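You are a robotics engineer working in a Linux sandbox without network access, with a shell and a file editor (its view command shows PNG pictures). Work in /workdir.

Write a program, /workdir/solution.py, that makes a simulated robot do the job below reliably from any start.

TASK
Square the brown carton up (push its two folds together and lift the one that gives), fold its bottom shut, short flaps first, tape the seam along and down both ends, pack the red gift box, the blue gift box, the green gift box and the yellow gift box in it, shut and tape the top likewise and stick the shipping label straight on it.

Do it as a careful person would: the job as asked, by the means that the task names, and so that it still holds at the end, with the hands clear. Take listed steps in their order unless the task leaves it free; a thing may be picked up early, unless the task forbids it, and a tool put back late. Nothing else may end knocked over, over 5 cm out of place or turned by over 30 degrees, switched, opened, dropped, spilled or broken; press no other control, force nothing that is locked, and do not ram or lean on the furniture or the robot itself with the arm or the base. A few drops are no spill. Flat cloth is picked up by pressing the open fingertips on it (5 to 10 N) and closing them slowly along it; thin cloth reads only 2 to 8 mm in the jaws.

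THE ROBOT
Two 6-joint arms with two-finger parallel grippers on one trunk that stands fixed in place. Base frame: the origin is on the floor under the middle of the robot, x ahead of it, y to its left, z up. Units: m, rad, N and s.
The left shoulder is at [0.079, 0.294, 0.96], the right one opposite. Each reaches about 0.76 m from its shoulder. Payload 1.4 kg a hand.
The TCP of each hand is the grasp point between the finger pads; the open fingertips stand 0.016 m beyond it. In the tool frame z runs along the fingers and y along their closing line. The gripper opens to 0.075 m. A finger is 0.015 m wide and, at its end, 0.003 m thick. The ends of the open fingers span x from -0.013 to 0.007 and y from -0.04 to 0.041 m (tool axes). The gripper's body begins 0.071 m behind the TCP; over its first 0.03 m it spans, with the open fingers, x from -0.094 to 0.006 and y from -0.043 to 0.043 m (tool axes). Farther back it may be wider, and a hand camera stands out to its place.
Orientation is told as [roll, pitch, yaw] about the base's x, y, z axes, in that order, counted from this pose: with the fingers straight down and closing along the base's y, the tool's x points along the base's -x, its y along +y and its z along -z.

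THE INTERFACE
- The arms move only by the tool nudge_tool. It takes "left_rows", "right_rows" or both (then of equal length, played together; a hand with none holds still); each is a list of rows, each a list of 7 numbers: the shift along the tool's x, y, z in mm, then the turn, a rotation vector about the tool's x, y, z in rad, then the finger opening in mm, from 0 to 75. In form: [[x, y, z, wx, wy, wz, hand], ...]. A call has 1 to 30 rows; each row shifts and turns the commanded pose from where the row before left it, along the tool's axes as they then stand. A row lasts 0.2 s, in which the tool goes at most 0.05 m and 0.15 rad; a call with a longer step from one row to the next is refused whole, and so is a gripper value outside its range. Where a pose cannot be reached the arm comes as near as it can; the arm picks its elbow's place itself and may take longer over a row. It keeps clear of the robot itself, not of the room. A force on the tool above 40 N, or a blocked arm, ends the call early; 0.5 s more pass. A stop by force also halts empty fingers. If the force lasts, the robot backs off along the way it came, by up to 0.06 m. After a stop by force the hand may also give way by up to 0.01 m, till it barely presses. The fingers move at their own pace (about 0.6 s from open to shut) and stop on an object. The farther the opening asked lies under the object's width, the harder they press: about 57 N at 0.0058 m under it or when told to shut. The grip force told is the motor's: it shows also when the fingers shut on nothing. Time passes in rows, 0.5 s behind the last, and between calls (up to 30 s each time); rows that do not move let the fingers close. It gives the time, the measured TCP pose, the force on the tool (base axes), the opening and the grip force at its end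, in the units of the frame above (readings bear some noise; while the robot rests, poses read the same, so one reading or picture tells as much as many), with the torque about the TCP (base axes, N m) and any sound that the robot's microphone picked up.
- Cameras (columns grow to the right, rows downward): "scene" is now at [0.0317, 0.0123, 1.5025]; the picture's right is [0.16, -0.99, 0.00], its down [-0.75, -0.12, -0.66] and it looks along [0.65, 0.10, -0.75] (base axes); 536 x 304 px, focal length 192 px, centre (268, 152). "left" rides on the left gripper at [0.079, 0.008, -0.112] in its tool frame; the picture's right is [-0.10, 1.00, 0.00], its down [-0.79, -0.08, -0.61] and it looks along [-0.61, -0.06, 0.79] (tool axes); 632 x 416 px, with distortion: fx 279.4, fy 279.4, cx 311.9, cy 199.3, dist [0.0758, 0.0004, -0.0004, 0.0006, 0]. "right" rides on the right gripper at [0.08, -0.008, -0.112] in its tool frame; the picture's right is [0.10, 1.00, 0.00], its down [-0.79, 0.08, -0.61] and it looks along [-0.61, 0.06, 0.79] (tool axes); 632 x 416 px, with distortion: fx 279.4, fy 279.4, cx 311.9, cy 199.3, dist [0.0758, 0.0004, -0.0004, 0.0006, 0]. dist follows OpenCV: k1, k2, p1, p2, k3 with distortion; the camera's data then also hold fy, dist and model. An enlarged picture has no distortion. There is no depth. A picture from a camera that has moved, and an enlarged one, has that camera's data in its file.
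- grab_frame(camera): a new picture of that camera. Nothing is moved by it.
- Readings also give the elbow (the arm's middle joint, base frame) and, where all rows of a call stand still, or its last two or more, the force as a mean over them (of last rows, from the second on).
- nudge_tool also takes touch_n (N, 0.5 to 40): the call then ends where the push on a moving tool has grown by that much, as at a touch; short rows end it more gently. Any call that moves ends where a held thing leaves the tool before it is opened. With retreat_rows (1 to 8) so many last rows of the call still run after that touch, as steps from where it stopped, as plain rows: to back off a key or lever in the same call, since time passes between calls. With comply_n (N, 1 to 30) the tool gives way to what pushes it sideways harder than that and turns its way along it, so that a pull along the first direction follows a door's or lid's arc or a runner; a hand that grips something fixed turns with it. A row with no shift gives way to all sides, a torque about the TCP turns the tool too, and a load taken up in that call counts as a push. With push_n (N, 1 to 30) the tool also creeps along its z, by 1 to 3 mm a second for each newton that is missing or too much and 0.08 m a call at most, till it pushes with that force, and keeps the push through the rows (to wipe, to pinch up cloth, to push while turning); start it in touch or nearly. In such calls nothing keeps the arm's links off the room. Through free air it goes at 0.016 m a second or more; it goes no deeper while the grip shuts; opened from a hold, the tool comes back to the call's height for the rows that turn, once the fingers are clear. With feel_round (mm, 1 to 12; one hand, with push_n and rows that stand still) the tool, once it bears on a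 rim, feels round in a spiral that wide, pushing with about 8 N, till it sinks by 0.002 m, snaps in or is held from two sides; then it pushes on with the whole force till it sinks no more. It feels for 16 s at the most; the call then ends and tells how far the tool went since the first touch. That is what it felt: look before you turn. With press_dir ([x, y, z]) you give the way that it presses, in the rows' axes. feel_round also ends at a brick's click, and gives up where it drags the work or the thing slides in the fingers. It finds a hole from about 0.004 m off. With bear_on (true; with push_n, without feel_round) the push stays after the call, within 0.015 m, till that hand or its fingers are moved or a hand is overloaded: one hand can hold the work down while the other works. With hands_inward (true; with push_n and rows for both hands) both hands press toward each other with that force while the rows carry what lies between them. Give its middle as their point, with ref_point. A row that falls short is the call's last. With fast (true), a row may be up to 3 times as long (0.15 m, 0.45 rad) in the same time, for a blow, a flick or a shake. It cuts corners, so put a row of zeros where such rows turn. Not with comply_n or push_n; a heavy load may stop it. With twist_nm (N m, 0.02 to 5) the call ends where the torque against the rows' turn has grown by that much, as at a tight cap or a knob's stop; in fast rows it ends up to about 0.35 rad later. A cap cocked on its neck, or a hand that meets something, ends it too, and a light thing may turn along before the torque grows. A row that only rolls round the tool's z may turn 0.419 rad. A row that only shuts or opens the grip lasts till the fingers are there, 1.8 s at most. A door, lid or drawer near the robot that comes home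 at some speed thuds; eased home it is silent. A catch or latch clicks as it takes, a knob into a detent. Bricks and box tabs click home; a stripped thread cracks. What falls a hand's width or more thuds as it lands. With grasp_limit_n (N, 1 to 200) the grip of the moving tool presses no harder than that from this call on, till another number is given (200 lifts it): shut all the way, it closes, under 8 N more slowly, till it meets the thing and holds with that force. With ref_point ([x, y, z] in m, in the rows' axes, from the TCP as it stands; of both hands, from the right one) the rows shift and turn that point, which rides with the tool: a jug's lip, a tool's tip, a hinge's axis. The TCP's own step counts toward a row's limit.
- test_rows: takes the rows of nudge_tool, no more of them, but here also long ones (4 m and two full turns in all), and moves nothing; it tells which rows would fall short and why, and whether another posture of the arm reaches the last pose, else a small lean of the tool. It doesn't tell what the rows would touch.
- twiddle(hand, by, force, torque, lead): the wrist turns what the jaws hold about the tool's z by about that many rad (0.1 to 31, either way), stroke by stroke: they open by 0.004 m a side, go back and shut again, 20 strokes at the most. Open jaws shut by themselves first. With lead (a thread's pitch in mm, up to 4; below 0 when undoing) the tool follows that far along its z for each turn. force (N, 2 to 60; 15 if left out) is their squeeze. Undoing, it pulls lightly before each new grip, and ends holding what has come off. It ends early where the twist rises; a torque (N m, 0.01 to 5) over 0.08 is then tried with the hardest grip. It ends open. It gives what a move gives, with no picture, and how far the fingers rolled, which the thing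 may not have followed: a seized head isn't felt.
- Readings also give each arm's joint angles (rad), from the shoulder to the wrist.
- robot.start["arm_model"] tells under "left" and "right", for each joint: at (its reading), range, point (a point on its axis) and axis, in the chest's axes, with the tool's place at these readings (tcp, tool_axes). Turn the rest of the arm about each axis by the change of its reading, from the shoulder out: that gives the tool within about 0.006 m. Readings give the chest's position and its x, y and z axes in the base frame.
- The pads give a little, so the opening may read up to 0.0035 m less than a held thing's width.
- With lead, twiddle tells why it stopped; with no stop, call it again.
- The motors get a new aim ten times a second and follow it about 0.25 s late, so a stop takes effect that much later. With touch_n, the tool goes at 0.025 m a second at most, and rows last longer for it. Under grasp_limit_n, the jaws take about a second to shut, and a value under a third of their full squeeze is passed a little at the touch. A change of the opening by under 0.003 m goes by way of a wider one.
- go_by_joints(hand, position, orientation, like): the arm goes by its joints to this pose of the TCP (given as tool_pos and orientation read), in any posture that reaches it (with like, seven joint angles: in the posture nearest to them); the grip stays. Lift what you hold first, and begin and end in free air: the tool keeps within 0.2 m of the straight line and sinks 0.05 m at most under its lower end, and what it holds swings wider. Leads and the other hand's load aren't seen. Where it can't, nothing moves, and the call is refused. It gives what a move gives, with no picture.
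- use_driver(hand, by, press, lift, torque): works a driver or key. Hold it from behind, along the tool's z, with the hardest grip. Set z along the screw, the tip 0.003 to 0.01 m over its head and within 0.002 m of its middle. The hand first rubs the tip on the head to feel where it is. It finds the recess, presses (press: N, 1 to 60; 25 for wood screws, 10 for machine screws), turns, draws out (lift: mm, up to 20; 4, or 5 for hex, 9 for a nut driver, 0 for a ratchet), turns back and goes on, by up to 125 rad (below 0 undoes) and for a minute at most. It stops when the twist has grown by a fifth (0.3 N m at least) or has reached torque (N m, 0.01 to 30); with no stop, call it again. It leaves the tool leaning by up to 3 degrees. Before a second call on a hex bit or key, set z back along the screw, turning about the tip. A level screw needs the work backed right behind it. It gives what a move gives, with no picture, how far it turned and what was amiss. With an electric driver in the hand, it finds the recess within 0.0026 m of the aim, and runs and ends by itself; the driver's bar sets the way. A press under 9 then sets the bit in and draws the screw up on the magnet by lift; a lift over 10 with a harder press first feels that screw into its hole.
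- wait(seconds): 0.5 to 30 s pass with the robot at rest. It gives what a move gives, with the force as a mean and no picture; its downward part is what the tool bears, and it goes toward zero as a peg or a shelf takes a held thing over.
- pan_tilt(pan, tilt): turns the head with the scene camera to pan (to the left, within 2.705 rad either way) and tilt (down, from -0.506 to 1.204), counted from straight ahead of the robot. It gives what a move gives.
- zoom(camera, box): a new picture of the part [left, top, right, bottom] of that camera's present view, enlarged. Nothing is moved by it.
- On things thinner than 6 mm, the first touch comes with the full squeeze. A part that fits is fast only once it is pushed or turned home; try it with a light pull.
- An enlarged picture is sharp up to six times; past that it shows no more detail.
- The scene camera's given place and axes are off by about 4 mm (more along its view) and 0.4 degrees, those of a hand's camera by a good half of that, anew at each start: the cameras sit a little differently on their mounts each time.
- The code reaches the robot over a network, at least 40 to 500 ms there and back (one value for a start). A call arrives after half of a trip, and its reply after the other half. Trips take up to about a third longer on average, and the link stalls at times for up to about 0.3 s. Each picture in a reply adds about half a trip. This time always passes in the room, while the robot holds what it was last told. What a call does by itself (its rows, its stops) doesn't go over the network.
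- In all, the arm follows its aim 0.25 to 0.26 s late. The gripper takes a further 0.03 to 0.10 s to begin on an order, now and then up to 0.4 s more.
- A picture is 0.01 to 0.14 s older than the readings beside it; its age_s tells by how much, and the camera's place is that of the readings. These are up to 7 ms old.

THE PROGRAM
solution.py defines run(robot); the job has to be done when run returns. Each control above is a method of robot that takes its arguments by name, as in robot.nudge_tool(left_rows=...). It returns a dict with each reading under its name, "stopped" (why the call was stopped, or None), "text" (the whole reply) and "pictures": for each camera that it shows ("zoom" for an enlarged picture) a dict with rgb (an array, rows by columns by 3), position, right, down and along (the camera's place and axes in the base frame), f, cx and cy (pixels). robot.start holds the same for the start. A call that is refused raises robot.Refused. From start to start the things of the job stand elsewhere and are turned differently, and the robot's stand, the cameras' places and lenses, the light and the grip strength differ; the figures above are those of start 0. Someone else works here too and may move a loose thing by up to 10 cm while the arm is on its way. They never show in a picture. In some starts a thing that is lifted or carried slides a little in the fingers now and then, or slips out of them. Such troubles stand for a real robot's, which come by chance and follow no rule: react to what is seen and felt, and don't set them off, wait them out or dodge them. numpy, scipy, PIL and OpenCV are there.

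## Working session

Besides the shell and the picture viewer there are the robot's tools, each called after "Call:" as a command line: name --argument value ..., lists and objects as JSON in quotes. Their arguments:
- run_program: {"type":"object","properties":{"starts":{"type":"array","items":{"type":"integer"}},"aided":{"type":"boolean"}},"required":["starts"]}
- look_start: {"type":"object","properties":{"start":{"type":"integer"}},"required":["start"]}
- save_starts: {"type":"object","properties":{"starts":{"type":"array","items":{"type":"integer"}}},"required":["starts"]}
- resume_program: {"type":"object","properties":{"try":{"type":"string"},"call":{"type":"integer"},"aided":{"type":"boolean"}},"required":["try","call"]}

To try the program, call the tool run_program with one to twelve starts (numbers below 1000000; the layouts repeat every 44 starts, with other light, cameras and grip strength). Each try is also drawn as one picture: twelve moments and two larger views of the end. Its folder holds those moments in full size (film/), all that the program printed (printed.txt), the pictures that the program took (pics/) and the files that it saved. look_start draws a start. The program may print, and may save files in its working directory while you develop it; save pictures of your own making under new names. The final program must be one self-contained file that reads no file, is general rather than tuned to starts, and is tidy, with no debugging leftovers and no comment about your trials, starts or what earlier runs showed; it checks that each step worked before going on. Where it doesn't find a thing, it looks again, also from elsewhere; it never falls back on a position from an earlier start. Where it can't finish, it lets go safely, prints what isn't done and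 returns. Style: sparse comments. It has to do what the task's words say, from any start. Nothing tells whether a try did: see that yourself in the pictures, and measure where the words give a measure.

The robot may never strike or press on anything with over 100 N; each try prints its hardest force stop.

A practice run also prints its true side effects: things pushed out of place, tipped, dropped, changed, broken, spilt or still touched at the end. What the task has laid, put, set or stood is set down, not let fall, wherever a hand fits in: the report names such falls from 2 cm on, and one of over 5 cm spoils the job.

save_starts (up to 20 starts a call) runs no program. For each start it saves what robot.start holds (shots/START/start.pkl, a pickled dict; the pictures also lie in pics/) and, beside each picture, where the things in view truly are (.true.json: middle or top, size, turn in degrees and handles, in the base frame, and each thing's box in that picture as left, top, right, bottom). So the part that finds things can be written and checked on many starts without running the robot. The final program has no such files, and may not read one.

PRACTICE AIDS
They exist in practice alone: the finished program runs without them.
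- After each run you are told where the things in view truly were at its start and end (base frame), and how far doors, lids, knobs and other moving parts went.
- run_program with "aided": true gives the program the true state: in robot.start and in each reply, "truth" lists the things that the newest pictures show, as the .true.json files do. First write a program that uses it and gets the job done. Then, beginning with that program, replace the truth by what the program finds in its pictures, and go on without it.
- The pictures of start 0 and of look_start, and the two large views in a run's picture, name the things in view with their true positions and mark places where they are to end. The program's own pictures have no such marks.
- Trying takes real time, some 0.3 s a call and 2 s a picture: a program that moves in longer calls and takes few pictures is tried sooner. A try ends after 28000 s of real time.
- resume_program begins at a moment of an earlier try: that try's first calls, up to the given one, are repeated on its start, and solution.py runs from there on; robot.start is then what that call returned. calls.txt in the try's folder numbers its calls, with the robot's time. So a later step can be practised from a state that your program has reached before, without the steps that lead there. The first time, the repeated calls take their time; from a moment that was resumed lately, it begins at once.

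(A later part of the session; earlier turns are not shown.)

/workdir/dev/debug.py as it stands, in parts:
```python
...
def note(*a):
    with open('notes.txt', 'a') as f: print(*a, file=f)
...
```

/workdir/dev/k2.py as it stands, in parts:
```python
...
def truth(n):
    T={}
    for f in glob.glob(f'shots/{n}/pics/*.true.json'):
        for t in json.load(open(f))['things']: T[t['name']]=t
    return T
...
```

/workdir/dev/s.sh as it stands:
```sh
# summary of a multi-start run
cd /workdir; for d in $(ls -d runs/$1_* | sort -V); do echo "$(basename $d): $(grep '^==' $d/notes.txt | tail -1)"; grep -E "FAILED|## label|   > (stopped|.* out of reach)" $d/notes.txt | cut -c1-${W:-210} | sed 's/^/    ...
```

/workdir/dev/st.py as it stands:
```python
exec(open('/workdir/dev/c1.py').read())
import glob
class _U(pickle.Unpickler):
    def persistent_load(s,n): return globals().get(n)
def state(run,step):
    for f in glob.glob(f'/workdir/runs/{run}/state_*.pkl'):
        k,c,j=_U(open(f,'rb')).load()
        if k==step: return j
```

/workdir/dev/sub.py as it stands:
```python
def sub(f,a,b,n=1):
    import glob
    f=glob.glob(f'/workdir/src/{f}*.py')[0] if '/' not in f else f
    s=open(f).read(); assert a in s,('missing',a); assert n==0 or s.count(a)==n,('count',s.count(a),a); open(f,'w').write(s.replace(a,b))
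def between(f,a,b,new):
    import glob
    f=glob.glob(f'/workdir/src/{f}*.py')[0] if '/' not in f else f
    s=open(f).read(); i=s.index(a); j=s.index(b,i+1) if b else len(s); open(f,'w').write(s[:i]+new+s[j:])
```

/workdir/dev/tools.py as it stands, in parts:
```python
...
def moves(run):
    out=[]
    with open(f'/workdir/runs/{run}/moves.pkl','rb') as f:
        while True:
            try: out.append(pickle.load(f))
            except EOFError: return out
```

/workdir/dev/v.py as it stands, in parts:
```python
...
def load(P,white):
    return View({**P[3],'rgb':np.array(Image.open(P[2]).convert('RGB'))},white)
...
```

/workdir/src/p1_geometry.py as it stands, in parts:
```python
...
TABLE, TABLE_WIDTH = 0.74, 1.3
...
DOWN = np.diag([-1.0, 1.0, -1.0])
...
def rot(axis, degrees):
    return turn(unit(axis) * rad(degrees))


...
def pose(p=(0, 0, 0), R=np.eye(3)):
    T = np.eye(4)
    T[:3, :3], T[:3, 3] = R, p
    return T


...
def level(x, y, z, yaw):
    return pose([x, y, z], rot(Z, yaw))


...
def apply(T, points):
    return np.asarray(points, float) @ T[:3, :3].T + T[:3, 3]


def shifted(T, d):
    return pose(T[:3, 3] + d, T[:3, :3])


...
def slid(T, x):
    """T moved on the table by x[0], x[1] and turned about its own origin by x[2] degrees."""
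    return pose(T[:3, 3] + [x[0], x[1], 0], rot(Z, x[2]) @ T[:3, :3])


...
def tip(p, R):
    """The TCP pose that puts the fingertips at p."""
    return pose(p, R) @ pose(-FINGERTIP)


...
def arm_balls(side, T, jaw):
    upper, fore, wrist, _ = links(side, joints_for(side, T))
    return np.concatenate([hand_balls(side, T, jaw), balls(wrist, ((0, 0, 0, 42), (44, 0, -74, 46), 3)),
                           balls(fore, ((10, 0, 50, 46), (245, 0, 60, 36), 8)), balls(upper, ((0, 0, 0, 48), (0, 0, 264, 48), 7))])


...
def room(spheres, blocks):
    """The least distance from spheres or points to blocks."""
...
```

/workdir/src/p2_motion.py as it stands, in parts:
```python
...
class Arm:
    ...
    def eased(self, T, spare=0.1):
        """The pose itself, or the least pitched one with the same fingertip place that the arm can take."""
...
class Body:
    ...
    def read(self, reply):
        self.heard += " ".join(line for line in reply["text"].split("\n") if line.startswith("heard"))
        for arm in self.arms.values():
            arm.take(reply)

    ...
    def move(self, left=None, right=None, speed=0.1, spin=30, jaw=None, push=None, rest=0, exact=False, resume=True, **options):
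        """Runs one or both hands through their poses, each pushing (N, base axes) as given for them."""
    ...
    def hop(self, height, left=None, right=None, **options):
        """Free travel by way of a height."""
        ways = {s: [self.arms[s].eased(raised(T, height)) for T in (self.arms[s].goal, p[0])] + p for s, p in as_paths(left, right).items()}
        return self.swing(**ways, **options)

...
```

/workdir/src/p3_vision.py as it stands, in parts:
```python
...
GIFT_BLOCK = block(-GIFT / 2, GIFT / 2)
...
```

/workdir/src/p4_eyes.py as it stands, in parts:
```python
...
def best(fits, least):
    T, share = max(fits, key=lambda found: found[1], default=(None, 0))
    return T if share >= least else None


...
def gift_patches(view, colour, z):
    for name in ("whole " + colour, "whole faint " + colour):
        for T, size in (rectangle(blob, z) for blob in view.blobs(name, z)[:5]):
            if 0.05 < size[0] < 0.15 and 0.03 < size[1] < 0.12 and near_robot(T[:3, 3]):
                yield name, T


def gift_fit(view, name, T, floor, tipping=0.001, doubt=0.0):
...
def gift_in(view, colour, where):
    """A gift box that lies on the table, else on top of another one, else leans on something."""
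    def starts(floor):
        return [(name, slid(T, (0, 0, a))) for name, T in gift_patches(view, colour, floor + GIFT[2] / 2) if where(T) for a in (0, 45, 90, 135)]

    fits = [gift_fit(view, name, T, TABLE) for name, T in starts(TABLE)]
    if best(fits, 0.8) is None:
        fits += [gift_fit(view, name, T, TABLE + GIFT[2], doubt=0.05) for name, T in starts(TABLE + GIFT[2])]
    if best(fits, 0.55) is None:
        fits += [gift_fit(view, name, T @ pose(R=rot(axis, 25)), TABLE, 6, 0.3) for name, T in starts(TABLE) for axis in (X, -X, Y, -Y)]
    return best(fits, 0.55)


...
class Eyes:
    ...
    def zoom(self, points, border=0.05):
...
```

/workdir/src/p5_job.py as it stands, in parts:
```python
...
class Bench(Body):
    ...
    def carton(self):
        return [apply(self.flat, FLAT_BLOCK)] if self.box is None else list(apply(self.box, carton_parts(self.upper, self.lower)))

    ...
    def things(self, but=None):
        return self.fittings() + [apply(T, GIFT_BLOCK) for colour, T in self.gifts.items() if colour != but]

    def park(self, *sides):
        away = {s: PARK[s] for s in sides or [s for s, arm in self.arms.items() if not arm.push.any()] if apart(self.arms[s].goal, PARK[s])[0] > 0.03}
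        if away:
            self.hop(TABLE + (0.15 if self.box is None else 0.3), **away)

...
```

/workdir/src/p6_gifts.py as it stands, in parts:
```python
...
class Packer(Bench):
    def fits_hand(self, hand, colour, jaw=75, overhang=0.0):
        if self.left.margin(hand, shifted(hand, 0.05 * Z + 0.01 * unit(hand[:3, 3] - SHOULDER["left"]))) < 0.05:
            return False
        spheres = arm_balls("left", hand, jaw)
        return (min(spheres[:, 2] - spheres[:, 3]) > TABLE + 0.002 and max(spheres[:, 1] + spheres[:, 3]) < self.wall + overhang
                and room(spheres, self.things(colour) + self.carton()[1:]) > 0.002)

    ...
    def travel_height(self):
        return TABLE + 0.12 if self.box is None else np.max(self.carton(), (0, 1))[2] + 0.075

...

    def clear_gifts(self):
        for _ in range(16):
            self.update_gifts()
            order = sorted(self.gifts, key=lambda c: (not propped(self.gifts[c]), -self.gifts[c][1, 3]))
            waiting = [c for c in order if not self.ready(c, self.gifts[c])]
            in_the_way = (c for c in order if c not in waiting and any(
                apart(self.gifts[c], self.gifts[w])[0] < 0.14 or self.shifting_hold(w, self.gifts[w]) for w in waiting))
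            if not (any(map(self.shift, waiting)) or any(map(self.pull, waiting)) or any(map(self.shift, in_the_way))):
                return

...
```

View /tmp/a.png

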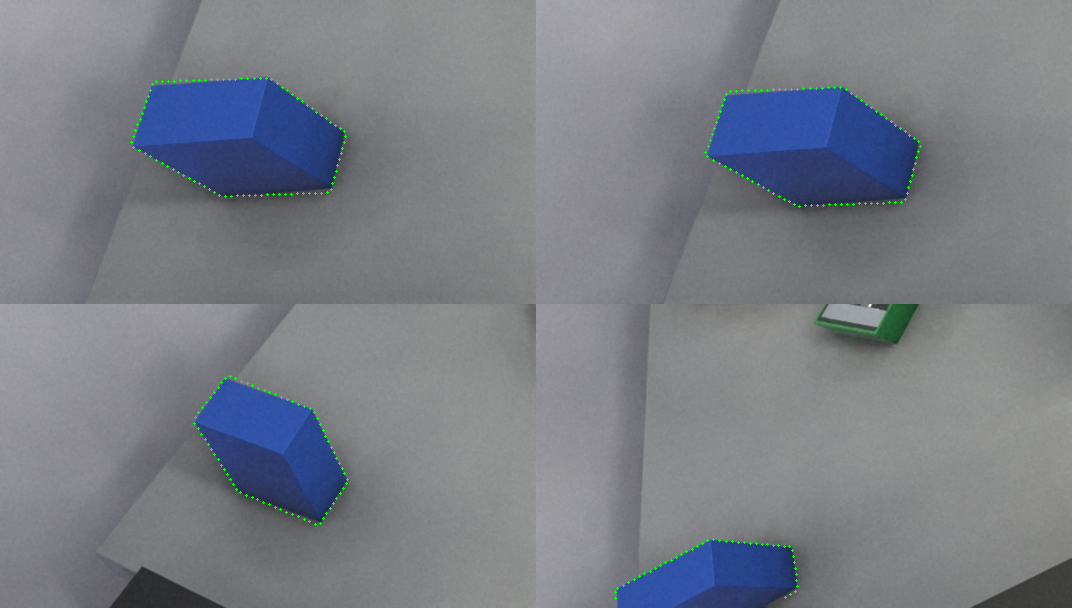

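```bash
cd /workdir; grep -n "def room" -A16 src/p1_geometry.py; grep -n "def tip" -A4 src/p1_geometry.py; cat > /tmp/e.py <<'E'
exec(open('/workdir/dev/sub.py').read())
sub('p4','''"""A gift box that lies on the table, else on top of another one, else leans on something."""
    def starts(floor):
        return [(name, slid(T, (0, 0, a))) for name, T in gift_patches(view, colour, floor + GIFT[2] / 2) if where(T) for a in (0, 45, 90, 135)]
''','''"""A gift box that lies on the table, else on top of another one or on a narrow side, else leans on something."""
    def starts(floor, height=GIFT[2]):
        return [(name, slid(T, (0, 0, a))) for name, T in gift_patches(view, colour, floor + height / 2) if where(T) for a in (0, 45, 90, 135)]
''')
sub('p4','''    if best(fits, 0.55) is None:
        fits += [gift_fit(view, name, T @ pose(R=rot(axis, 25))''','''    if best(fits, 0.7) is None:
        fits += [gift_fit(view, name, T @ pose(R=rot(axis, 90)), TABLE, doubt=0.12)
                 for axis, height in zip((Y, X), GIFT) for name, T in starts(TABLE, height)]
    if best(fits, 0.55) is None:
        fits += [gift_fit(view, name, T @ pose(R=rot(axis, 25))''')
sub('p6','''    def clear_gifts(self):''','''    def lay_flat(self, colour):
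        """Tips back a gift box that has landed on a narrow side. Tells whether there was a way to try."""
        T, others = self.gifts[colour], self.things(colour) + self.carton()
        near_top = T[:3, 3] + (T[2, 3] - TABLE - 0.016) * Z

        def space(way):
            x, y, _ = T[:3, 3] + 0.065 * way
            return min(room([[x, y, TABLE + 0.016]], others) + 0.02, x - self.front, self.wall - y)

        for way in sorted((T[:3, 2], -T[:3, 2]), key=space, reverse=True) if abs(T[2, 2]) < 0.1 else ():
            for yaw, lean in itertools.product((0, -45, 45, -90), (0, 20)):
                R = rot(X, lean) @ rot(Z, yaw) @ DOWN
                start, end = (self.left.eased(tip(near_top + d, R)) for d in (-0.042 * way, 0.028 * way + 0.014 * Z))
                if self.fits_hand(start, colour, 0, 0.02) and self.fits_hand(end, colour, 0, 0.02):
                    self.hop(self.travel_height() + 0.03, left=start, jaw=0, speed=0.12, exact=True)
                    self.move(left=end, speed=0.03)
                    self.gifts[colour] = shifted(T, 0.05 * way)
                    self.park("left")
                    return True
        return False

    def clear_gifts(self):''')
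sub('p6','''            if not (any(map(self.shift, waiting)) or any(map(self.pull, waiting)) or any(map(self.shift, in_the_way))):''','''            if not (any(mend(c) for mend in (self.lay_flat, self.shift, self.pull) for c in waiting) or any(map(self.shift, in_the_way))):''')
E
python3 /tmp/e.py
cat > dev/x13.py <<'E'
RUN,CALL,STEP='082_start207',419,12
def load_state(start):
    import glob
    for f in glob.glob(f'/workdir/runs/{RUN}/state_*.pkl'):
        k,c,job=_U(open(f,'rb')).load()
        if k==STEP: break
    SPY.calls=CALL
    with open(f'/workdir/runs/{RUN}/moves.pkl','rb') as h:
        while (m:=pickle.load(h))['call']<CALL: pass
    for s,a in job.arms.items(): a.__dict__.update(m['arms'][s])
    return k,job
UPTO=13; TRIES=1
def _told(f):
    def g(job,c):
        def tell(w):
            job.eyes.zoom(job.gifts[c][:3,3],.15); g=SPY.truth.get(c+' gift box')
            note('  ## gift',w,fm(job.gifts[c][:3,3]),g and (fm(g['centre']),g['yaw'],g['tilt']))
        r=f(job,c)
        if r: tell('after')
        return r
    return g
Packer.lay_flat=_told(Packer.lay_flat)
E
cat > /tmp/t3.py <<'E'
exec(open('/workdir/dev/st.py').read())
j=state('082_start207',12)
class Stop(Exception): pass
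rec=[]
j.hop=lambda h,left=None,**k: rec.append(left); j.move=lambda left=None,**k: rec.append(left); j.park=lambda *a:None
print(j.front,j.wall)
rng=np.random.default_rng(0); bad=0; clear=[]
for n in range(150):
    ax=(X,Y)[n%2]; T=level(rng.uniform(.27,.6),rng.uniform(.27,j.wall-.04),TABLE+(.028,.04)[n%2],rng.uniform(0,180))@pose(R=rot(ax,90))
    if room(apply(T,GIFT_BLOCK),j.things('blue')+j.carton())<.01: continue
    j.gifts['blue']=T; rec.clear()
    if not j.lay_flat('blue'): bad+=1; print('none',T[:3,3],T[:2,2]); continue
    c=min(room(arm_balls('left',shifted(rec[0],z*Z),0),[apply(T,GIFT_BLOCK)]) for z in (0,.01,.02)); clear.append(c)
print(bad,len(clear),np.percentile(clear,(0,5,25,50,100)))
E
python3 /tmp/t3.py
```

```text
208:def room(spheres, blocks):
209-    """The least distance from spheres or points to blocks."""
210-    least = 1.0
211-    for corners in blocks:
212-        edges = corners[[4, 2, 1]] - corners[0]
213-        size = norm(edges, axis=1)
214-        d = abs((spheres[:, :3] - corners.mean(0)) @ (edges.T / size)) - size / 2
215-        least = min(least, np.min(norm(np.maximum(d, 0), axis=1) + np.minimum(d.max(1), 0) - spheres[:, 3:].sum(1)))
216-    return least
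217-
137:def tip(p, R):
138-    """The TCP pose that puts the fingertips at p."""
139-    return pose(p, R) @ pose(-FINGERTIP)
140-
141-
0.19590912065308325 0.5370000000000001Traceback (most recent call last):
  File "/tmp/t3.py", line 12, in <module>
    if not j.lay_flat('blue'): bad+=1; print('none',T[:3,3],T[:2,2]); continue
           ~~~~~~~~~~^^^^^^^^
  File "/workdir/src/p6_gifts.py", line 142, in lay_flat
    for way in sorted((T[:3, 2], -T[:3, 2]), key=space, reverse=True) if abs(T[2, 2]) < 0.1 else ():
               ~~~~~~^^^^^^^^^^^^^^^^^^^^^^^^^^^^^^^^^^^^^^^^^^^^^^^^
  File "/workdir/src/p6_gifts.py", line 140, in space
    return min(room([[x, y, TABLE + 0.016]], others) + 0.02, x - self.front, self.wall - y)
               ~~~~^^^^^^^^^^^^^^^^^^^^^^^^^^^^^^^^^
  File "/workdir/src/p1_geometry.py", line 214, in room
    d = abs((spheres[:, :3] - corners.mean(0)) @ (edges.T / size)) - size / 2
             ~~~~~~~^^^^^^^
TypeError: list indices must be integers or slices, not tuple
```

```bash
cd /workdir; cat > /tmp/e.py <<'E'
exec(open('/workdir/dev/sub.py').read())
sub('p6','''            x, y, _ = T[:3, 3] + 0.065 * way
            return min(room([[x, y, TABLE + 0.016]], others) + 0.02, x - self.front, self.wall - y)''','''            lands = T[:3, 3] + 0.065 * way
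            return min(room(lands[None], others) + 0.02, lands[0] - self.front, self.wall - lands[1])''')
sub('p6','(-0.042 * way,','(-0.05 * way,')
E
python3 /tmp/e.py; python3 /tmp/t3.py
```

```text
0.19590912065308325 0.5370000000000001
none [0.5529 0.2776 0.768 ] [0.7508 0.6605]
none [0.5638 0.3216 0.78  ] [-0.3774  0.926 ]
none [0.5776 0.2961 0.78  ] [-0.659   0.7522]
none [0.5631 0.3213 0.768 ] [ 0.3814 -0.9244]
none [0.5865 0.3539 0.768 ] [0.9864 0.1645]
none [0.5815 0.2988 0.768 ] [0.4121 0.9111]
none [0.5983 0.3417 0.78  ] [0.8397 0.543 ]
none [0.554  0.3261 0.768 ] [ 0.4293 -0.9032]
none [0.5928 0.4039 0.768 ] [ 0.8438 -0.5367]
none [0.5914 0.3843 0.78  ] [-0.7147  0.6994]
none [0.5814 0.3152 0.768 ] [0.9993 0.0382]
none [0.5674 0.3476 0.78  ] [0.7312 0.6821]
none [0.5969 0.3301 0.78  ] [-0.8619  0.5072]
13 64 [0.0019 0.0065 0.0116 0.0188 0.0278]
```

```bash
cd /workdir; W=190 bash dev/s.sh 082 | grep -v "label"; sed -n '/^== 7/,/^== 8/p' runs/082_start182/notes.txt | cut -c1-120 | awk '{c=$2; if (c!=p || $0 ~ /FAILED|>/) print; p=c}' | head -90
```

```text
082_start173: == end @577 1196s
        > stopped in row 11 (right hand): the held thing left the tool; the commanded pose is now the measured one
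082_start174: == end @592 1206s
082_start175: == end @586 1438s
082_start178: == end @615 1238s
082_start180: == end @618 1332s
082_start181: == end @678 1404s
     FAILED tape the top Trouble('the tape does not take hold') tape_seam:1936 tape_far_end:1885 need_tape:1836
082_start182: == end @786 1615s
     FAILED tape the bottom Trouble('the right hand cannot reach its work') tape_seam:1929 take_gun:1720 move:385
     FAILED tape the bottom Trouble('the tape is not pressed on and cut at the near end') tape_seam:1938 tape_near_end:1919
     FAILED tape the top Trouble('the right hand cannot reach its work') tape_seam:1929 take_gun:1720 move:385
082_start183: == end @603 1313s
082_start184: == end @570 1256s
082_start185: == end @638 1282s
        > stopped in row 9 (left hand): the held thing left the tool; the commanded pose is now the measured one
082_start186: == end @582 1175s
082_start207: == 12 pack the blue gift box @400 819s
        > stopped in row 2 (right hand): the held thing left the tool; the commanded pose is now the measured one
        > stopped in row 8 (left hand): the held thing left the tool; the commanded pose is now the measured one
     FAILED pack the blue gift box Trouble('the blue gift box is not to be seen') <lambda>:2047 pack:1267 bring_in:1259 clear_gifts:1213 shift:1171 pick:1137 find_gift:1009 ff:2218 find:991
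     FAILED pack the blue gift box Trouble('the blue gift box is not to be seen') <lambda>:2047 pack:1267 bring_in:1260 pick:1137 find_gift:1009 ff:2218 find:991
     FAILED pack the blue gift box Trouble('the blue gift box is not to be seen') <lambda>:2047 pack:1267 bring_in:1260 pick:1137 find_gift:1009 ff:2218 find:991
== 7 tape the bottom @212 423s
   found tape gun (600 -501 769) 17
 #214 take_gun:1706 r(570 -530 835) e(3 0 6) F(2 -2 1) w60 B(394 -14 861) y16 t180 w88 b[90 90 90 90]
  ## agrees True 10 0 (600 -501 769)
 #216 take_gun:1713 r(575 -533 794) e(-2 1 -3) F(1 -0 0) w60 B(394 -13 861) y16 t180 w88 b[90 - 90 90]
 #217 take_gun:1714 r(574 -533 751) e(-3 1 -1) F(2 -1 2) w60 B(394 -13 861) y16 t180 w88 b[90 - 90 90]
 #218 take_gun:1715 r(577 -532 752) e(0 1 -0) F(2 -2 -0) w60 B(394 -13 861) y16 t180 w88 b[90 - 90 90]
 #219 take_gun:1716 r(578 -533 751) e(1 1 -1) F(0 -0 0) w22 B(394 -13 861) y16 t180 w88 b[90 - 90 90]
FAILED tape the bottom Trouble('the right hand cannot reach its work') tape_seam:1929 take_gun:1720 move:385
 #221 lay_gun:1743 r(756 -507 879) e(5 -0 10) F(1 0 -6) w22 B(395 -14 861) y16 t180 w88 b[90 90 90 90]
 #222 lay_gun:1745 r(749 -504 776) e(-1 3 -8) F(3 -2 -4) w22 B(395 -14 861) y16 t180 w88 b[90 90 90 90]
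 #223 lay_gun:1747 r(752 -506 772) e(2 1 3) F(-4 2 1) w22 B(395 -14 861) y16 t180 w88 b[90 90 90 90]
 #224 lay_gun:1749 r(568 -529 749) e(1 1 0) F(-1 0 3) w22 B(395 -14 861) y16 t180 w88 b[90 90 90 90]
 #225 lay_gun:1750 r(568 -529 750) e(1 1 1) F(2 -1 -0) w60 B(395 -14 861) y16 t180 w88 b[90 90 90 90]
 #226 lay_gun:1751 r(570 -530 825) e(3 0 -2) F(-0 0 -2) w60 B(395 -14 861) y16 t180 w88 b[90 90 90 90]
 #227 park:977 r(345 -360 1162) e(0 -0 -2) F(0 -1 2) w60 B(395 -14 861) y16 t180 w88 b[90 90 90 90]
   found tape gun (593 -498 769) 17
 #229 withdraw:2065 l(404 -23 929) e(11 -10 13) F(1 0 5) w75 B(394 -13 861) y16 t180 w88 b[90 - 80 72]
 #231 withdraw:2068 l(374 -2 962) e(2 1 -3) F(1 0 -2) w75 B(382 -10 862) y10 t180 w88 b[89 - 53 53]
 #232 park:977 l(347 360 1165) e(2 -0 1) F(0 -2 -3) w75 B(383 -12 861) y9 t180 b[- - 53 53]
   box True (382 -9 861) 12  (90 90 90 90) | B(383 -13 861) y9 t180 b[- 89 53 53]
 #236 fold_long_flaps:1576 l(327 101 1002) e(-1 2 -5) F(1 0 1) w0 r(487 -108 1001) e(2 -2 -6) F(-4 -0 -1) w0 B(383 -12 8
 #237 fold_long_flap:1527 r(461 4 975) e(-2 -1 4) F(0 0 1) w0 B(383 -12 861) y10 t180 w88 b[89 89 53 53]
 #238 fold_long_flap:1528 r(460 2 938) e(-3 -3 -15) F(1 0 4) w0 B(382 -20 861) y9 t180 w88 b[89 89 53 67] t[0 - 1 2]
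 #239 fold_long_flap:1530 r(460 16 907) e(1 -5 -3) F(-0 -2 6) w0 B(382 -15 861) y9 t180 w89 b[94 90 53 90] t[0 - 3 0]
 #240 crease_long_flap:1540 r(465 -2 976) e(1 -1 1) F(-0 0 -2) w0 B(383 -15 861) y9 t180 w89 b[88 88 53 53]
 #241 fold_long_flaps:1578 r(444 -35 967) e(1 -1 0) F(-1 -0 -2) w0 B(383 -15 861) y9 t180 w89 b[88 88 53 53]
 #242 fold_long_flaps:1579 r(441 -33 912) e(-1 -3 1) F(-1 -1 8) w0 B(383 -16 861) y9 t180 w89 b[90 90 53 90]
   box True (382 -12 861) 10  (90 54 90 90) | B(383 -16 861) y9 t180 w89 b[90 90 53 90]
 #244 fold_long_flap:1527 l(349 -13 963) e(-3 3 -6) F(-4 2 -0) w0 B(383 -16 861) y9 t180 w89 b[90 90 53 90]
 #245 fold_long_flap:1528 l(355 -16 944) e(3 0 -7) F(1 -2 5) w0 B(382 -13 861) y9 t180 w89 b[90 90 61 90]
 #246 fold_long_flap:1530 l(357 -29 911) e(2 1 1) F(-0 2 7) w0 B(383 -15 861) y9 t180 w89 b[90 90 86 90]
 #247 crease_long_flap:1540 l(353 -8 972) e(2 1 -3) F(-1 -0 -2) w0 B(383 -15 861) y9 t180 w89 b[90 90 53 90]
 #248 hold_shut:1559 l(374 -15 979) e(-3 -1 -8) F(-2 2 -2) w75 B(383 -14 861) y9 t180 w89 b[90 90 53 90]
 #249 hold_shut:1560 l(377 -12 917) e(-0 1 0) F(-1 0 11) w75 B(383 -14 861) y9 t180 w89 b[90 90 90 90]
 #250 fold_long_flaps:1584 r(417 -185 964) e(4 1 -2) F(-4 0 -0) w0 B(383 -15 861) y9 t180 w89 b[90 90 90 90] t[- - 2 0]
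 #251 park:977 r(346 -360 1167) e(0 0 3) F(1 1 1) w0 B(383 -15 861) y9 t180 w89 b[90 90 90 90] t[- - 2 0]
   box True (382 -12 861) 10  (90 90 90 90) | B(383 -15 861) y9 t180 w89 b[90 90 90 90] t[- - 2 0]
   found tape gun (593 -498 769) 17
 #254 take_gun:1706 r(562 -527 832) e(2 -0 3) F(0 0 -0) w60 B(383 -15 861) y9 t180 w89 b[90 - 90 90] t[0 - 2 0]
  ## agrees True 10 0 (593 -498 769)
 #256 take_gun:1713 r(567 -529 794) e(-2 2 -3) F(-1 0 -1) w60 B(383 -15 861) y9 t180 w89 b[90 - 90 90] t[0 - 2 0]
 #257 take_gun:1714 r(567 -529 751) e(-2 2 -1) F(2 -1 1) w60 B(383 -15 861) y9 t180 w89 b[90 - 90 90] t[0 - 2 0]
 #258 take_gun:1715 r(568 -530 751) e(-0 1 -1) F(-1 0 -1) w60 B(383 -15 861) y9 t180 w89 b[90 - 90 90] t[0 - 2 0]
 #259 take_gun:1716 r(568 -530 750) e(-0 1 -2) F(-1 -0 -1) w22 B(383 -15 861) y9 t180 w89 b[90 - 90 90] t[0 - 2 0]
 #260 take_gun:1720 r(749 -504 849) e(-3 2 -23) F(-2 1 -5) w22 B(383 -15 861) y9 t180 w89 b[90 - 90 90] t[0 - 2 0]
 #262 tape_seam:1931 r(524 12 947) e(-6 -1 -8) F(-0 1 -5) w22 B(383 -15 861) y9 t180 w89 b[90 - 90 90] t[0 - 2 0]
   hold (-38 -18 -23) 25
 #266 fly_roller:1840 (-141 1 -17) p76 d(0 0) T(-138 1 -19) B(383 -15 861) y9 t180 w89 b[90 90 90 90] t[- - 2 -]
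 #267 bear_down:1843 l(381 -11 916) e(4 3 0) F(-0 1 13) w75 B(383 -15 861) y9 t180 w89 b[90 90 89 90] t[- - 2 -]
 #268 press_tail:1859 (-121 2 -20) p81 d(0 0) T(-125 1 -22) B(382 -15 862) y9 t180 w89 b[90 90 89 90] t[- - 2 -] rip
 #270 inch:1852 (-120 2 -21) p81 d(0 0) T(-123 2 -23) B(382 -15 862) y9 t180 w89 b[90 90 89 90] t[- - 2 -]
 #280 fly_roller:1840 (-120 2 22) p72 d(0 0) T(-122 3 20) B(383 -15 861) y9 t180 w89 b[90 90 89 90]
 #281 bear_down:1843 l(383 -9 916) e(6 4 -1) F(-2 2 11) w75 B(383 -15 861) y9 t180 w89 b[90 90 88 90]
   hold (-38 -18 -26) 25
 #284 fly_roller:1840 (-89 1 25) p65 d(0 0) T(-91 -3 23) B(382 -15 861) y9 t180 w89 b[90 90 89 90]
 #285 run_roller:1826 (-87 1 12) p65 d(0 0) T(-89 -6 12) B(382 -15 861) y9 t180 w89 b[90 90 90 90] rip
 #287 tape_top:1898 l(361 10 945) e(5 3 -1) F(2 -1 0) w75 B(382 -16 861) y9 t180 w89 b[90 90 90 90]
 #288 tape_top:1899 l(418 137 951) e(2 1 -4) F(-3 1 -1) w40 B(382 -16 861) y9 t180 w89 b[90 90 90 90]
   hold (-36 -19 -24) 26
 #291 run_roller:1826 (-77 2 13) p58 d(-1 -1) T(-80 0 12) B(382 -16 861) y9 t180 w89 b[90 90 90 90]
 #298 tape_top:1904 l(435 11 929) e(-3 3 -6) F(-4 2 -1) w40 B(382 -16 861) y9 t180 w89 b[90 90 90 90]
 #299 tape_top:1905 l(438 12 916) e(-1 4 1) F(-0 1 15) w40 B(383 -19 861) y9 t180 w89 b[90 90 90 90]
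   hold (-41 -20 -23) 29
 #302 run_roller:1826 (64 -0 9) p44 d(9 -4) T(68 10 11) B(383 -20 861) y9 t180 w89 b[90 90 90 90] rip
 #306 fly_roller:1840 (141 8 -30) p40 d(0 0) T(144 20 -31) B(383 -20 861) y9 t180 w89 b[90 90 90 90] t[0 - -2 -]
 #307 bear_down:1843 l(437 11 914) e(-1 3 -1) F(1 1 18) w40 B(383 -21 861) y9 t180 w89 b[90 90 90 90] t[0 - -2 -]
 #308 press_tail:1859 (122 11 -16) p37 d(0 0) T(128 20 -18) B(383 -21 861) y9 t180 w89 b[90 90 90 90] t[0 - -2 -]
 #309 press_tail:1861 (121 7 -19) p38 d(0 0) T(127 16 -21) B(383 -21 861) y9 t180 w89 b[90 90 90 90] t[0 - -2 -]
 #311 inch:1852 (118 4 -18) p38 d(0 0) T(127 16 -22) B(383 -21 861) y9 t180 w89 b[90 90 90 90] t[0 - -2 -]
 #322 run_roller:1826 (118 8 -49) p42 d(0 0) T(127 20 -54) B(384 -21 861) y9 t180 w89 b[90 90 90 90] t[0 - -3 -]
 #324 bear_down:1843 l(439 10 914) e(0 2 -1) F(-1 1 16) w40 B(384 -22 861) y10 t180 w89 b[90 90 90 90] t[0 - -3 -]
 #325 fly_roller:1840 (144 7 30) p43 d(0 0) T(153 19 32) B(385 -22 861) y10 t180 w89 b[90 90 90 90] t[0 - -3 -]
FAILED tape the bottom Trouble('the tape is not pressed on and cut at the near end') tape_seam:1938 tape_near_end:1919
 #327 fly_roller:1840 (145 7 85) p40 d(0 0) T(150 9 84) B(385 -22 861) y10 t180 w89 b[90 90 90 90] t[0 - -3 -]
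 #329 lay_gun:1743 r(749 -511 862) e(-1 -5 -7) F(-5 4 -6) w22 B(385 -22 861) y10 t180 w89 b[90 90 90 90] t[0 - -3 -]
 #330 lay_gun:1745 r(751 -510 785) e(0 -3 1) F(-1 2 -5) w22 B(385 -22 861) y10 t180 w89 b[90 90 90 90] t[0 - -3 -]
 #331 lay_gun:1747 r(758 -511 784) e(7 -5 15) F(-1 0 0) w22 B(385 -22 861) y10 t180 w89 b[90 90 90 90] t[0 - -3 -]
 #332 lay_gun:1749 r(575 -537 753) e(8 -4 6) F(4 -3 1) w22 B(385 -22 861) y10 t180 w89 b[90 90 90 90] t[0 - -3 -]
 #333 lay_gun:1750 r(574 -536 751) e(7 -3 5) F(1 0 0) w60 B(385 -22 861) y9 t180 w89 b[90 90 90 90] t[0 - -3 -]
 #334 lay_gun:1751 r(568 -532 826) e(1 0 -1) F(-0 1 -2) w60 B(385 -22 861) y9 t180 w89 b[90 90 90 90] t[0 - -3 -]
 #335 park:977 r(344 -363 1164) e(-1 -3 -0) F(0 -0 2) w60 B(385 -23 861) y10 t180 w89 b[90 90 90 90] t[0 - -3 -]
   found tape gun (606 -501 769) 17
 #337 withdraw:2065 l(442 8 916) e(3 -2 2) F(-2 2 6) w55 B(382 -24 861) y10 t180 w89 b[90 90 90 90] t[0 - -3 4]
 #339 withdraw:2068 l(438 28 964) e(2 0 -3) F(-0 -1 -1) w55 B(382 -21 861) y10 t180 w89 b[90 90 90 90]
 #340 park:977 l(344 364 1160) e(-1 4 -5) F(0 -1 -2) w55 B(382 -21 861) y10 t180 w89 b[- 90 90 90]
   box True (381 -18 861) 11  (90 90 90 90) | B(382 -21 861) y10 t180 w89 b[- 90 90 90]
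 #344 hold_shut:1559 l(374 -15 974) e(-2 4 -12) F(-1 2 -1) w75 B(382 -21 861) y10 t180 w89 b[90 90 90 90]
 #345 hold_shut:1560 l(377 -19 917) e(1 1 0) F(-0 0 12) w75 B(384 -26 861) y10 t180 w89 b[90 90 90 90] t[- - 0 4]
   found tape gun (606 -501 769) 17
```

```bash
cd /workdir; cat src/p8_tape.py
```

```text
# ---------------------------------------------------------------- taping

GUN_HOLDS = [tip(GRASP - 0.02 * Z, rot(Y, -lean) @ DOWN) for lean in (22, 27, 17, 32, 38, 12, 45, 7, 2, 52)]
TAPING_HOLDS = GUN_HOLDS[:5]
ROLLING_HOLDS = [pose(GRASP - (0.04 if face == 180 else 0.02) * X, rot(X, face)) @ tip(-0.012 * Z, rot(Y, -lean) @ rot(Z, flip) @ DOWN)
                 for flip in (0, 180) for lean in (20, 10, 0, -10, 35, 50) for face in (0, 90, 180, 270)]
END = HALF[0] + BOARD
SAG = 0.006


def sway(u):
    """How far the loaded wrist gives way sideways as the roller nears the robot."""
    return np.interp(u, (0.02, 0.1), (0, 0.0055))


class Taper(Folder):
    def hold_gun(self, hold):
        self.hold = hold
        self.right.bear(3.8, apply(inv(hold), 0.015 * X), apply(inv(hold), ROLLER))

    def holds_gun(self):
        return self.right.jaw < 15 < self.right.width < 32

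    def need_gun(self):
        if not self.holds_gun():
            raise Trouble("the tape gun has slipped out of the fingers")

    def gun_margin(self, hold, *places):
        return min(0.04, self.right.margin(*(shifted(T @ hold, up * Z) for T in places for up in (0, 0.115))))

    def gun_spots(self, yaw):
        return [level(x, y, GUN_HEIGHT, yaw) for x in np.arange(max(0.38, self.front + 0.12), 0.58, 0.015) for y in np.arange(-0.55, -0.26, 0.02)]

    def beside_gun(self):
        return self.things()[len(GUN_BLOCKS):] + self.carton()

    def gun_room(self, T):
        return room(apply(T, grid((-0.15, 0.155), (-0.063, 0.063))), self.beside_gun())

    def open_spot(self):
        return max(self.gun_spots(0), key=lambda T: 6 * min(self.gun_room(T), 0.04) - norm(T[:2, 3] - [max(0.42, self.front + 0.2), -0.35]))

    def gun_rest(self, holds=TAPING_HOLDS):
        """Where the gun waits: in its own place, or in the nearest one that is out of the carton's way and suits one of the holds."""
        def handy(T):
            return room(apply(self.place, WORK_AREA), apply(T, GUN_BLOCKS)) > 0.015 and any(self.gun_margin(hold, T) > 0.02 for hold in holds)

        spots = sorted(self.gun_spots(np.clip(yaw_of(self.home), -10, 15)), key=lambda T: apart(T, self.home))
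        return self.home if handy(self.home) else next((T for T in spots if self.gun_room(T) > 0.015 and handy(slid(T, (-0.01, 0.02, 0)))), self.home)

    def right_is_free(self, hand, jaw, blocks):
        spheres = arm_balls("right", hand, jaw)
        return min(spheres @ [0, 0, 1, -1]) > TABLE and self.right.margin(hand) > 0.03 and room(spheres, blocks) > 0.015

    def righting_way(self):
        """A hold and the hand's poses that bring a fallen gun into the open, rolled and headed better by up to a quarter turn."""
        lie, yaw = wrap(deg(np.arctan2(*self.gun[2, 1:3])) + 45) - 45, yaw_of(self.gun)
        here, (x, y), others = level(*self.gun[:2, 3], TABLE, yaw), self.open_spot()[:2, 3], self.beside_gun()
        for most, aside, heading in itertools.product((85, 80, 75, 0) if lie < -135 else (75, 70, 60, 50, 0), (0.04, 0, 0.1), (-30, -42)):
            there = level(x, y - aside, TABLE, np.clip(heading, yaw - 90, yaw + 90))
            way = [blend(here, there, s) @ gun_rolled(lie - s * np.clip(lie, -most, most)) for s in np.linspace(0, 1, 7)]
            way = [self.gun, *(shifted(T, 0.025 * Z) for T in way), way[-1]]
            for hold in ROLLING_HOLDS if self.gun_room(way[-1]) > 0 else ():
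                if (self.gun @ hold)[2, 2] < -0.5 and all(self.right_is_free(T @ hold, 38, others) for T in way):
                    return hold, [T @ hold for T in way]
        return None

    def hook_way(self):
        """Where the shut fingers go down behind the gun, as near to its middle as there is room, and where they draw it."""
        gun, others = list(apply(self.gun, GUN_BLOCKS)), self.beside_gun()
        way = 0.1 * unit((self.open_spot() - self.gun)[:3, 3] * [1, 1, 0] - 0.04 * Y)
        for p in apply(level(*self.gun[:2, 3], TABLE + 0.025, 0), np.array(sorted(grid((-0.13, 0.13), (-0.13, 0.13), count=27), key=norm))):
            for yaw, lean in itertools.product((0, 30, -30, 60, -60, 90), (0, 20, 35, 50)) if room(np.array([p + 0.45 * way]), gun) < 0.003 else ():
                hand = tip(p, rot(Z, yaw) @ rot(Y, -lean) @ DOWN)
                if self.right_is_free(hand, 0, others + gun) and all(self.right_is_free(shifted(hand, s * way), 0, others) for s in (0.5, 1)):
                    return hand, shifted(hand, way)
        raise Trouble("the tape gun lies where no finger gets at it")

    def draw_gun_out(self):
        behind, drawn = self.hook_way()
        self.hop(self.travel_height(), right=self.right.eased(shifted(behind, 0.06 * Z), 0), jaw=0, exact=True)
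        self.gun_out = True
        self.move(right=behind, speed=0.03, exact=True)
        self.move(right=drawn, speed=0.03)
        self.move(right=shifted(blend(behind, drawn, 0.9), 0.02 * Z), speed=0.03)

    def right_gun(self, hold, way):
        off = lambda hand: self.right.eased(shifted(hand @ pose(-0.035 * Z), 0.01 * Z), 0)
        self.hop(self.travel_height(), right=off(way[0]), jaw=60, exact=True, grasp_limit_n=200)
        self.settle("right")
        self.move(right=way[0], speed=0.03, exact=True)
        if self.grip("right", 0) > 15:
            self.hold_gun(hold)
            self.gun, self.gun_out = way[-1] @ inv(hold), True
            with contextlib.suppress(Trouble):
                self.move(right=way[1:-1], speed=0.05, spin=20)
                self.move(right=way[-1], speed=0.02)
            self.right.bear()
            self.move(right=self.right.goal, exact=True)
        self.open_slowly("right", (26, 30, 34, 38, 44, 50))
        self.move(right=off(self.right.goal), speed=0.04)

    def take_gun(self, *bound_for):
        arm, doubted = self.right, None
        for _ in range(12):
            arm.bear()
            self.park("right")
            self.find_gun()
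            if self.gun[2, 2] < 0.7 or all(self.gun_margin(H, self.gun) < -0.05 for H in GUN_HOLDS):
                if plan := self.righting_way():
                    self.right_gun(*plan)
                else:
                    self.draw_gun_out()
                continue
            hold = max(GUN_HOLDS, key=lambda H: self.gun_margin(H, self.gun, *bound_for))
            self.hop(TABLE + 0.12, right=shifted(self.gun @ hold, 0.08 * Z), jaw=60, exact=True, grasp_limit_n=200)
            seen, share = fit_on_table(self.eyes.look("right"), GUN, self.gun, (24, 14, 7, 3))
            if share > 0.66 and self.agrees(seen, self.gun):
                self.gun = seen
            elif doubted is None or apart(doubted, self.gun)[0] > 0.01:
                doubted = self.gun
                continue
            self.move(right=shifted(self.gun @ hold, 0.045 * Z), speed=0.05, exact=True)
            self.move(right=self.gun @ hold, speed=0.05, exact=True)
            self.settle("right")
            self.grip("right", 0)
            self.gun_out = True
            if self.holds_gun():
                self.hold_gun(hold)
                self.move(right=shifted(self.gun @ hold, 0.1 * Z), speed=0.06)
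            if self.holds_gun():
                return
            self.grip("right", 60)
        raise Trouble("the tape gun does not come up")

    def gun_way(self):
        """Poses by which the gun is turned upright, low over a free part of the table, and raised beside the carton."""
        spot = self.open_spot()
        start, end = (joints_for("right", T) for T in (shifted(spot @ self.hold, 0.1 * Z), self.gun_at(-0.15, 0.04, 55)))
        way = []
        for share, up in ((0, 0.09), (0.25, 0.04), (0.5, 0.04), (0.75, 0.04), (0.85, self.seam()[2, 3] - TABLE + 0.02)):
            R = (fk("right", start + share * (end - start) * [-0.7, 1, 1, 1, 1, 1]) @ inv(self.hold))[:3, :3]
            way.append(pose([*spot[:2, 3], TABLE + up - (GUN_BLOCKS @ R[2]).min()], R) @ self.hold)
        return way

    def lay_gun(self, place):
        for _ in range(4):
            if not self.holds_gun():
                self.take_gun(place)
            spot = place if self.gun_margin(self.hold, place) > -0.02 else self.gun_rest([self.hold])
            hand = spot @ self.hold
            upright = (self.right.goal @ inv(self.hold))[2, 2] < 0.5
            self.swing(right=(self.gun_way()[::-1] if upright else []) + [shifted(hand, 0.1 * Z)], speed=0.15)
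            if self.holds_gun():
                self.move(right=shifted(hand, 0.015 * Z), speed=0.06, exact=True)
            if self.holds_gun():
                self.move(right=hand, speed=0.02)
            self.right.bear()
            self.move(right=self.right.goal, exact=True)
            self.open_slowly("right", (26, 32, 40, 50, 60))
            self.move(right=self.right.eased(raised(self.right.goal, TABLE + 0.1), 0), speed=0.06)
            self.park("right")
            self.gun = spot
            self.find_gun()
            if within(self.gun, place, 0.028, 18):
                self.gun_out = not within(self.gun, self.home, 0.028, 18)
                return
        raise Trouble("the tape gun does not lie in its place")

    def rest_gun(self):
        if self.holds_gun() or self.gun_out or self.gun_rest() is not self.home:
            self.lay_gun(self.gun_rest())

    def put_gun_back(self):
        if self.gun_out:
            self.lay_gun(self.home)

    def check_hold(self):
        """The hand's camera shows whether the gun has slid in the fingers since it was taken up."""
        T = self.right.at @ inv(self.hold)
        seen = held_gun_in(self.eyes.look("right"), T, {"red": [HANDLE]}, range(0, 41, 8), (0, 0.01, 0.02), (30, 16, 7, 3))
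        if self.holds_gun() and not within(seen, T, 0.018, 8):
            self.hold_gun(inv(seen) @ self.right.at)

    def see_seam(self):
        self.need_gun()
        gun = apply(self.right.at @ inv(self.hold), GUN_BLOCKS)
        view = self.eyes.zoom(np.concatenate([*gun, *self.carton()]), 0.015)
        view.hidden |= cv2.dilate(view.cover(gun), None, iterations=8)
        found = carton_in(view, [self.box], self.upper, self.lower)
        if found is not None:
            self.box = found[0]
        return view

    def see_gun(self):
        """Takes from one picture where the carton stands and how the gun sits in the hand."""
        view = self.see_seam()
        view.hidden = view.blank()
        view.hide(arm_balls("left", self.left.at, self.left.width))
        seen = held_gun_in(view, self.right.at @ inv(self.hold), GUN_WITH_TAPE, range(-12, 17, 4), [0], (16, 12, 7, 3))
        self.hold_gun(inv(seen) @ self.right.at)

    def seam(self):
        """The middle of the shut flaps, with x toward the robot."""
        return level(*apply(self.box, (HINGE[1] + BOARD / 2) * Z), yaw_of(self.box) + 180)

    def roller(self):
        return apply(inv(self.seam()), self.right.end)

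    def gun_pose(self, u, w, pitch, skew=0):
        return self.seam() @ pose([u, sway(u), w] + self.felt, rot(Z, skew) @ axes(Y, vec(-cos(pitch), 0, -sin(pitch)))) @ pose(-ROLLER)

    def gun_leeway(self, gun):
        hand, handle = gun @ self.hold, apply(gun, np.linspace(HANDLE[:4], HANDLE[4:], 5).reshape(-1, 3))
        return min((self.right.margin(hand) - 0.08) / 6, room(arm_balls("right", hand, 22)[:-15], TRUNK + [RIGHT_SHOULDER]) - 0.01, room(handle, TRUNK) - 0.012)

    def gun_at(self, u, w, pitch):
        """The hand's pose that puts the roller so far along the seam and so high, with the pitch as near as the arm allows."""
        tight = []
        for more, skew in sorted(itertools.product(range(-20, 21, 2), range(-6, 7, 2)), key=lambda c: c[0] ** 2 + 1.3 * c[1] ** 2):
            gun = self.gun_pose(u, w, pitch + more, skew)
            if (leeway := self.gun_leeway(gun)) > 0:
                return gun @ self.hold
            tight.append((gun, leeway - abs(more) / 2000))
        return best(tight, -np.inf) @ self.hold

    def run_roller(self, slope, press, stations):
        """Presses the roller along a face of the carton, mending its way at each station, until the tape is heard to part."""
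        arm, R = self.right, self.seam()[:3, :3]
        along, _, out = rot(Y, slope).T
        for u, w, pitch in stations:
            self.need_gun()
            if "snap" in self.heard:
                return
            arm.goal = arm.at
            self.move(right=self.gun_at(u + ROLLER_RADIUS * out[0], w + ROLLER_RADIUS * out[2], pitch), speed=0.02, spin=12, rest=1,
                      push={"right": R @ (self.drag[0] * along + self.drag[1] * Y - press * out)})
            miss = arm.miss @ R
            self.drag = np.clip(self.drag - vec(50 * miss @ along, 35 * miss[1]), -2.5, 2.5)
            self.felt = np.clip(self.felt + 0.7 * (miss @ out) * out, [-0.025, 0, -0.012], [0.025, 0, 0.012])

    def need_tape(self, rips):
        """Tape that has taken hold is heard to rip off its roll."""
        heard, self.heard = self.heard, ""
        if "snap" in heard or heard.count("rip") < rips:
            raise Trouble("the tape has parted early" if "snap" in heard else "the tape does not take hold")

    def fly_roller(self, *stations):
        self.right.goal, self.drag = self.right.at, np.zeros(2)
        self.move(right=[self.right.goal] + [self.gun_at(*station) for station in stations], speed=0.04, spin=20, exact=True)

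    def bear_down(self, force, along=0.0):
        self.move(left=self.left.goal, push={"left": self.seam()[:3, :3] @ vec(along, 0, -force)})

    def inch(self, step, flatten=0.0):
        """A small step up or down a wall that keeps the roller in line."""
        arm, across = self.right, self.seam()[:3, 1]
        self.need_gun()
        u, v, _ = self.roller()
        arm.goal = shifted(arm.goal, 0.4 * (sway(u) - v) * across)
        roller = apply(arm.goal, arm.push_at)
        self.move(right=pose(roller + step * Z, rot(across, flatten)) @ pose(-roller) @ arm.goal, speed=abs(step) / 0.6, push={"right": arm.push})

    def press_tail(self, end, pitch):
        """Presses the roller on an end wall and inches it down until tape is heard to pay out near the wall's middle."""
        arm, out = self.right, end * self.seam()[:3, 0]
        self.felt = SAG * Z
        on_wall = self.gun_at(end * (END + ROLLER_RADIUS), -0.024, pitch)
        self.move(right=[on_wall, on_wall], speed=0.02, rest=1, push={"right": [-1.5 * out, -5 * out]})
        if end > 0:
            self.move(right=shifted(on_wall, np.clip(arm.miss @ out, -0.01, 0) * out), speed=0.02, push={"right": -5 * out})
        self.see_seam()
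        for _ in range(20):
            w, known = self.roller()[2], len(self.heard)
            if w > 0.006:
                raise Trouble("the roller has slipped over the carton's edge")
            if w < -0.046 or arm.miss[2] > 0.018 or "snap" in self.heard:
                break
            self.inch(-0.003)
            if "rip" in self.heard[:known] and "rip" in self.heard[known:] and (w + self.roller()[2]) / 2 < -0.027:
                break
        self.felt = vec(self.roller()[0] - end * (END + ROLLER_RADIUS), 0, 0)
        return self.roller()[2]

    def tape_far_end(self):
        self.heard = ""
        self.fly_roller((-0.15, 0.02, 62), (-0.142, -0.022, 76))
        self.bear_down(13, -3)
        lowest = self.press_tail(-1, 80)
        self.heard = ""
        for _ in range(10):
            if self.roller()[2] < min(lowest + 0.027, -0.01):
                self.inch(0.007, 1)
        self.heard = self.heard.split("snap")[-1]
        self.need_tape(1)
        on_wall, self.felt = self.right.at, vec(self.felt[0], 0, SAG)
        self.fly_roller((-0.128, 0.008, 75), (-0.13, 0.025, 70))
        self.bear_down(10)
        self.see_gun()
        self.felt[0] = np.clip(apply(inv(self.seam()) @ on_wall, self.right.push_at)[0] + END + ROLLER_RADIUS - 0.006, -0.008, 0.008)

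    def tape_top(self):
        stations = lambda *places: [(u, 0, np.interp(u, (-0.1, 0, 0.1), (64, 48, 40))) for u in places]
        behind = lambda up, out=0.0: self.left.eased(self.box @ resting([0.06, 0.01 + out, HINGE[1] + 0.002 + up], rot(X, -40) @ axes(-Z, Y)))
        self.fly_roller((-0.097, 0.025, 64))
        self.run_roller(0, 6.5, stations(-0.097, -0.085))
        self.need_tape(0)
        self.move(left=[self.straddle(0.01), shifted(self.straddle(0.03), vec(-0.02, 0.02, 0))], speed=0.05)
        self.swing(left=[shifted(self.straddle(0.04), vec(-0.05, 0.14, 0)), behind(0.04, 0.13)], jaw=40)
        self.see_gun()
        self.felt[0] = 0
        self.run_roller(0, 6.5, stations(*np.linspace(-0.068, 0.04, 7)))
        self.need_tape(2)
        self.move(left=behind(0.02))
        self.move(left=behind(0), push={"left": -8 * Z}, speed=0.04)
        self.see_gun()
        self.run_roller(0, 6.5, stations(0.058, 0.075, 0.09, 0.103))

    def tape_near_end(self):
        self.fly_roller((0.11, 0.02, 38), (0.135, 0.012, 38), (0.135, -0.012, 38))
        self.need_tape(1)
        self.bear_down(13, 2.3)
        self.right.goal = self.right.at
        lowest = self.press_tail(1, 38)
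        self.run_roller(90, 5.5, [(END, lowest + 0.003, pitch) for pitch in range(42, 67, 4)])
        self.bear_down(12)
        self.fly_roller((0.15, -0.04, 52), (0.15, 0.04, 42))
        if "snap" not in self.heard or "rip" not in self.heard:
            raise Trouble("the tape is not pressed on and cut at the near end")

    def tape_seam(self):
        self.felt = SAG * Z
        if not self.left.push.any():
            self.shut_again()
        well_held = lambda: self.holds_gun() and any(self.hold is hold for hold in TAPING_HOLDS)
        for _ in range(5):
            if self.holds_gun():
                self.rest_gun()
            self.take_gun()
            if well_held():
                self.swing(right=self.gun_way() + [self.gun_at(-0.15, 0.04, 55)], speed=0.15, exact=True)
                self.check_hold()
            if well_held():
                break
        self.see_gun()
        self.tape_far_end()
        self.tape_top()
        self.tape_near_end()
        self.move(left=shifted(self.left.goal, 0.04 * Z), speed=0.05)
        self.park("left")
        self.move(right=self.gun_at(0, 0.08, 40))

    def lift_gun_off(self):
        """Takes the gun off the carton from wherever it is. Rising, it draws the tape over its blade."""
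        u, v, w = self.roller()
        if abs(v) < 0.08 and w < 0.07:
            self.felt, pitch = np.zeros(3), np.interp(u, (-0.12, 0, 0.12), (72, 52, 42))
            u += 0.015 * np.sign(u) * (w < 0.005)
            self.fly_roller((u, w + 0.01, pitch), (u, 0.04, pitch), (u, 0.09, 45))
```

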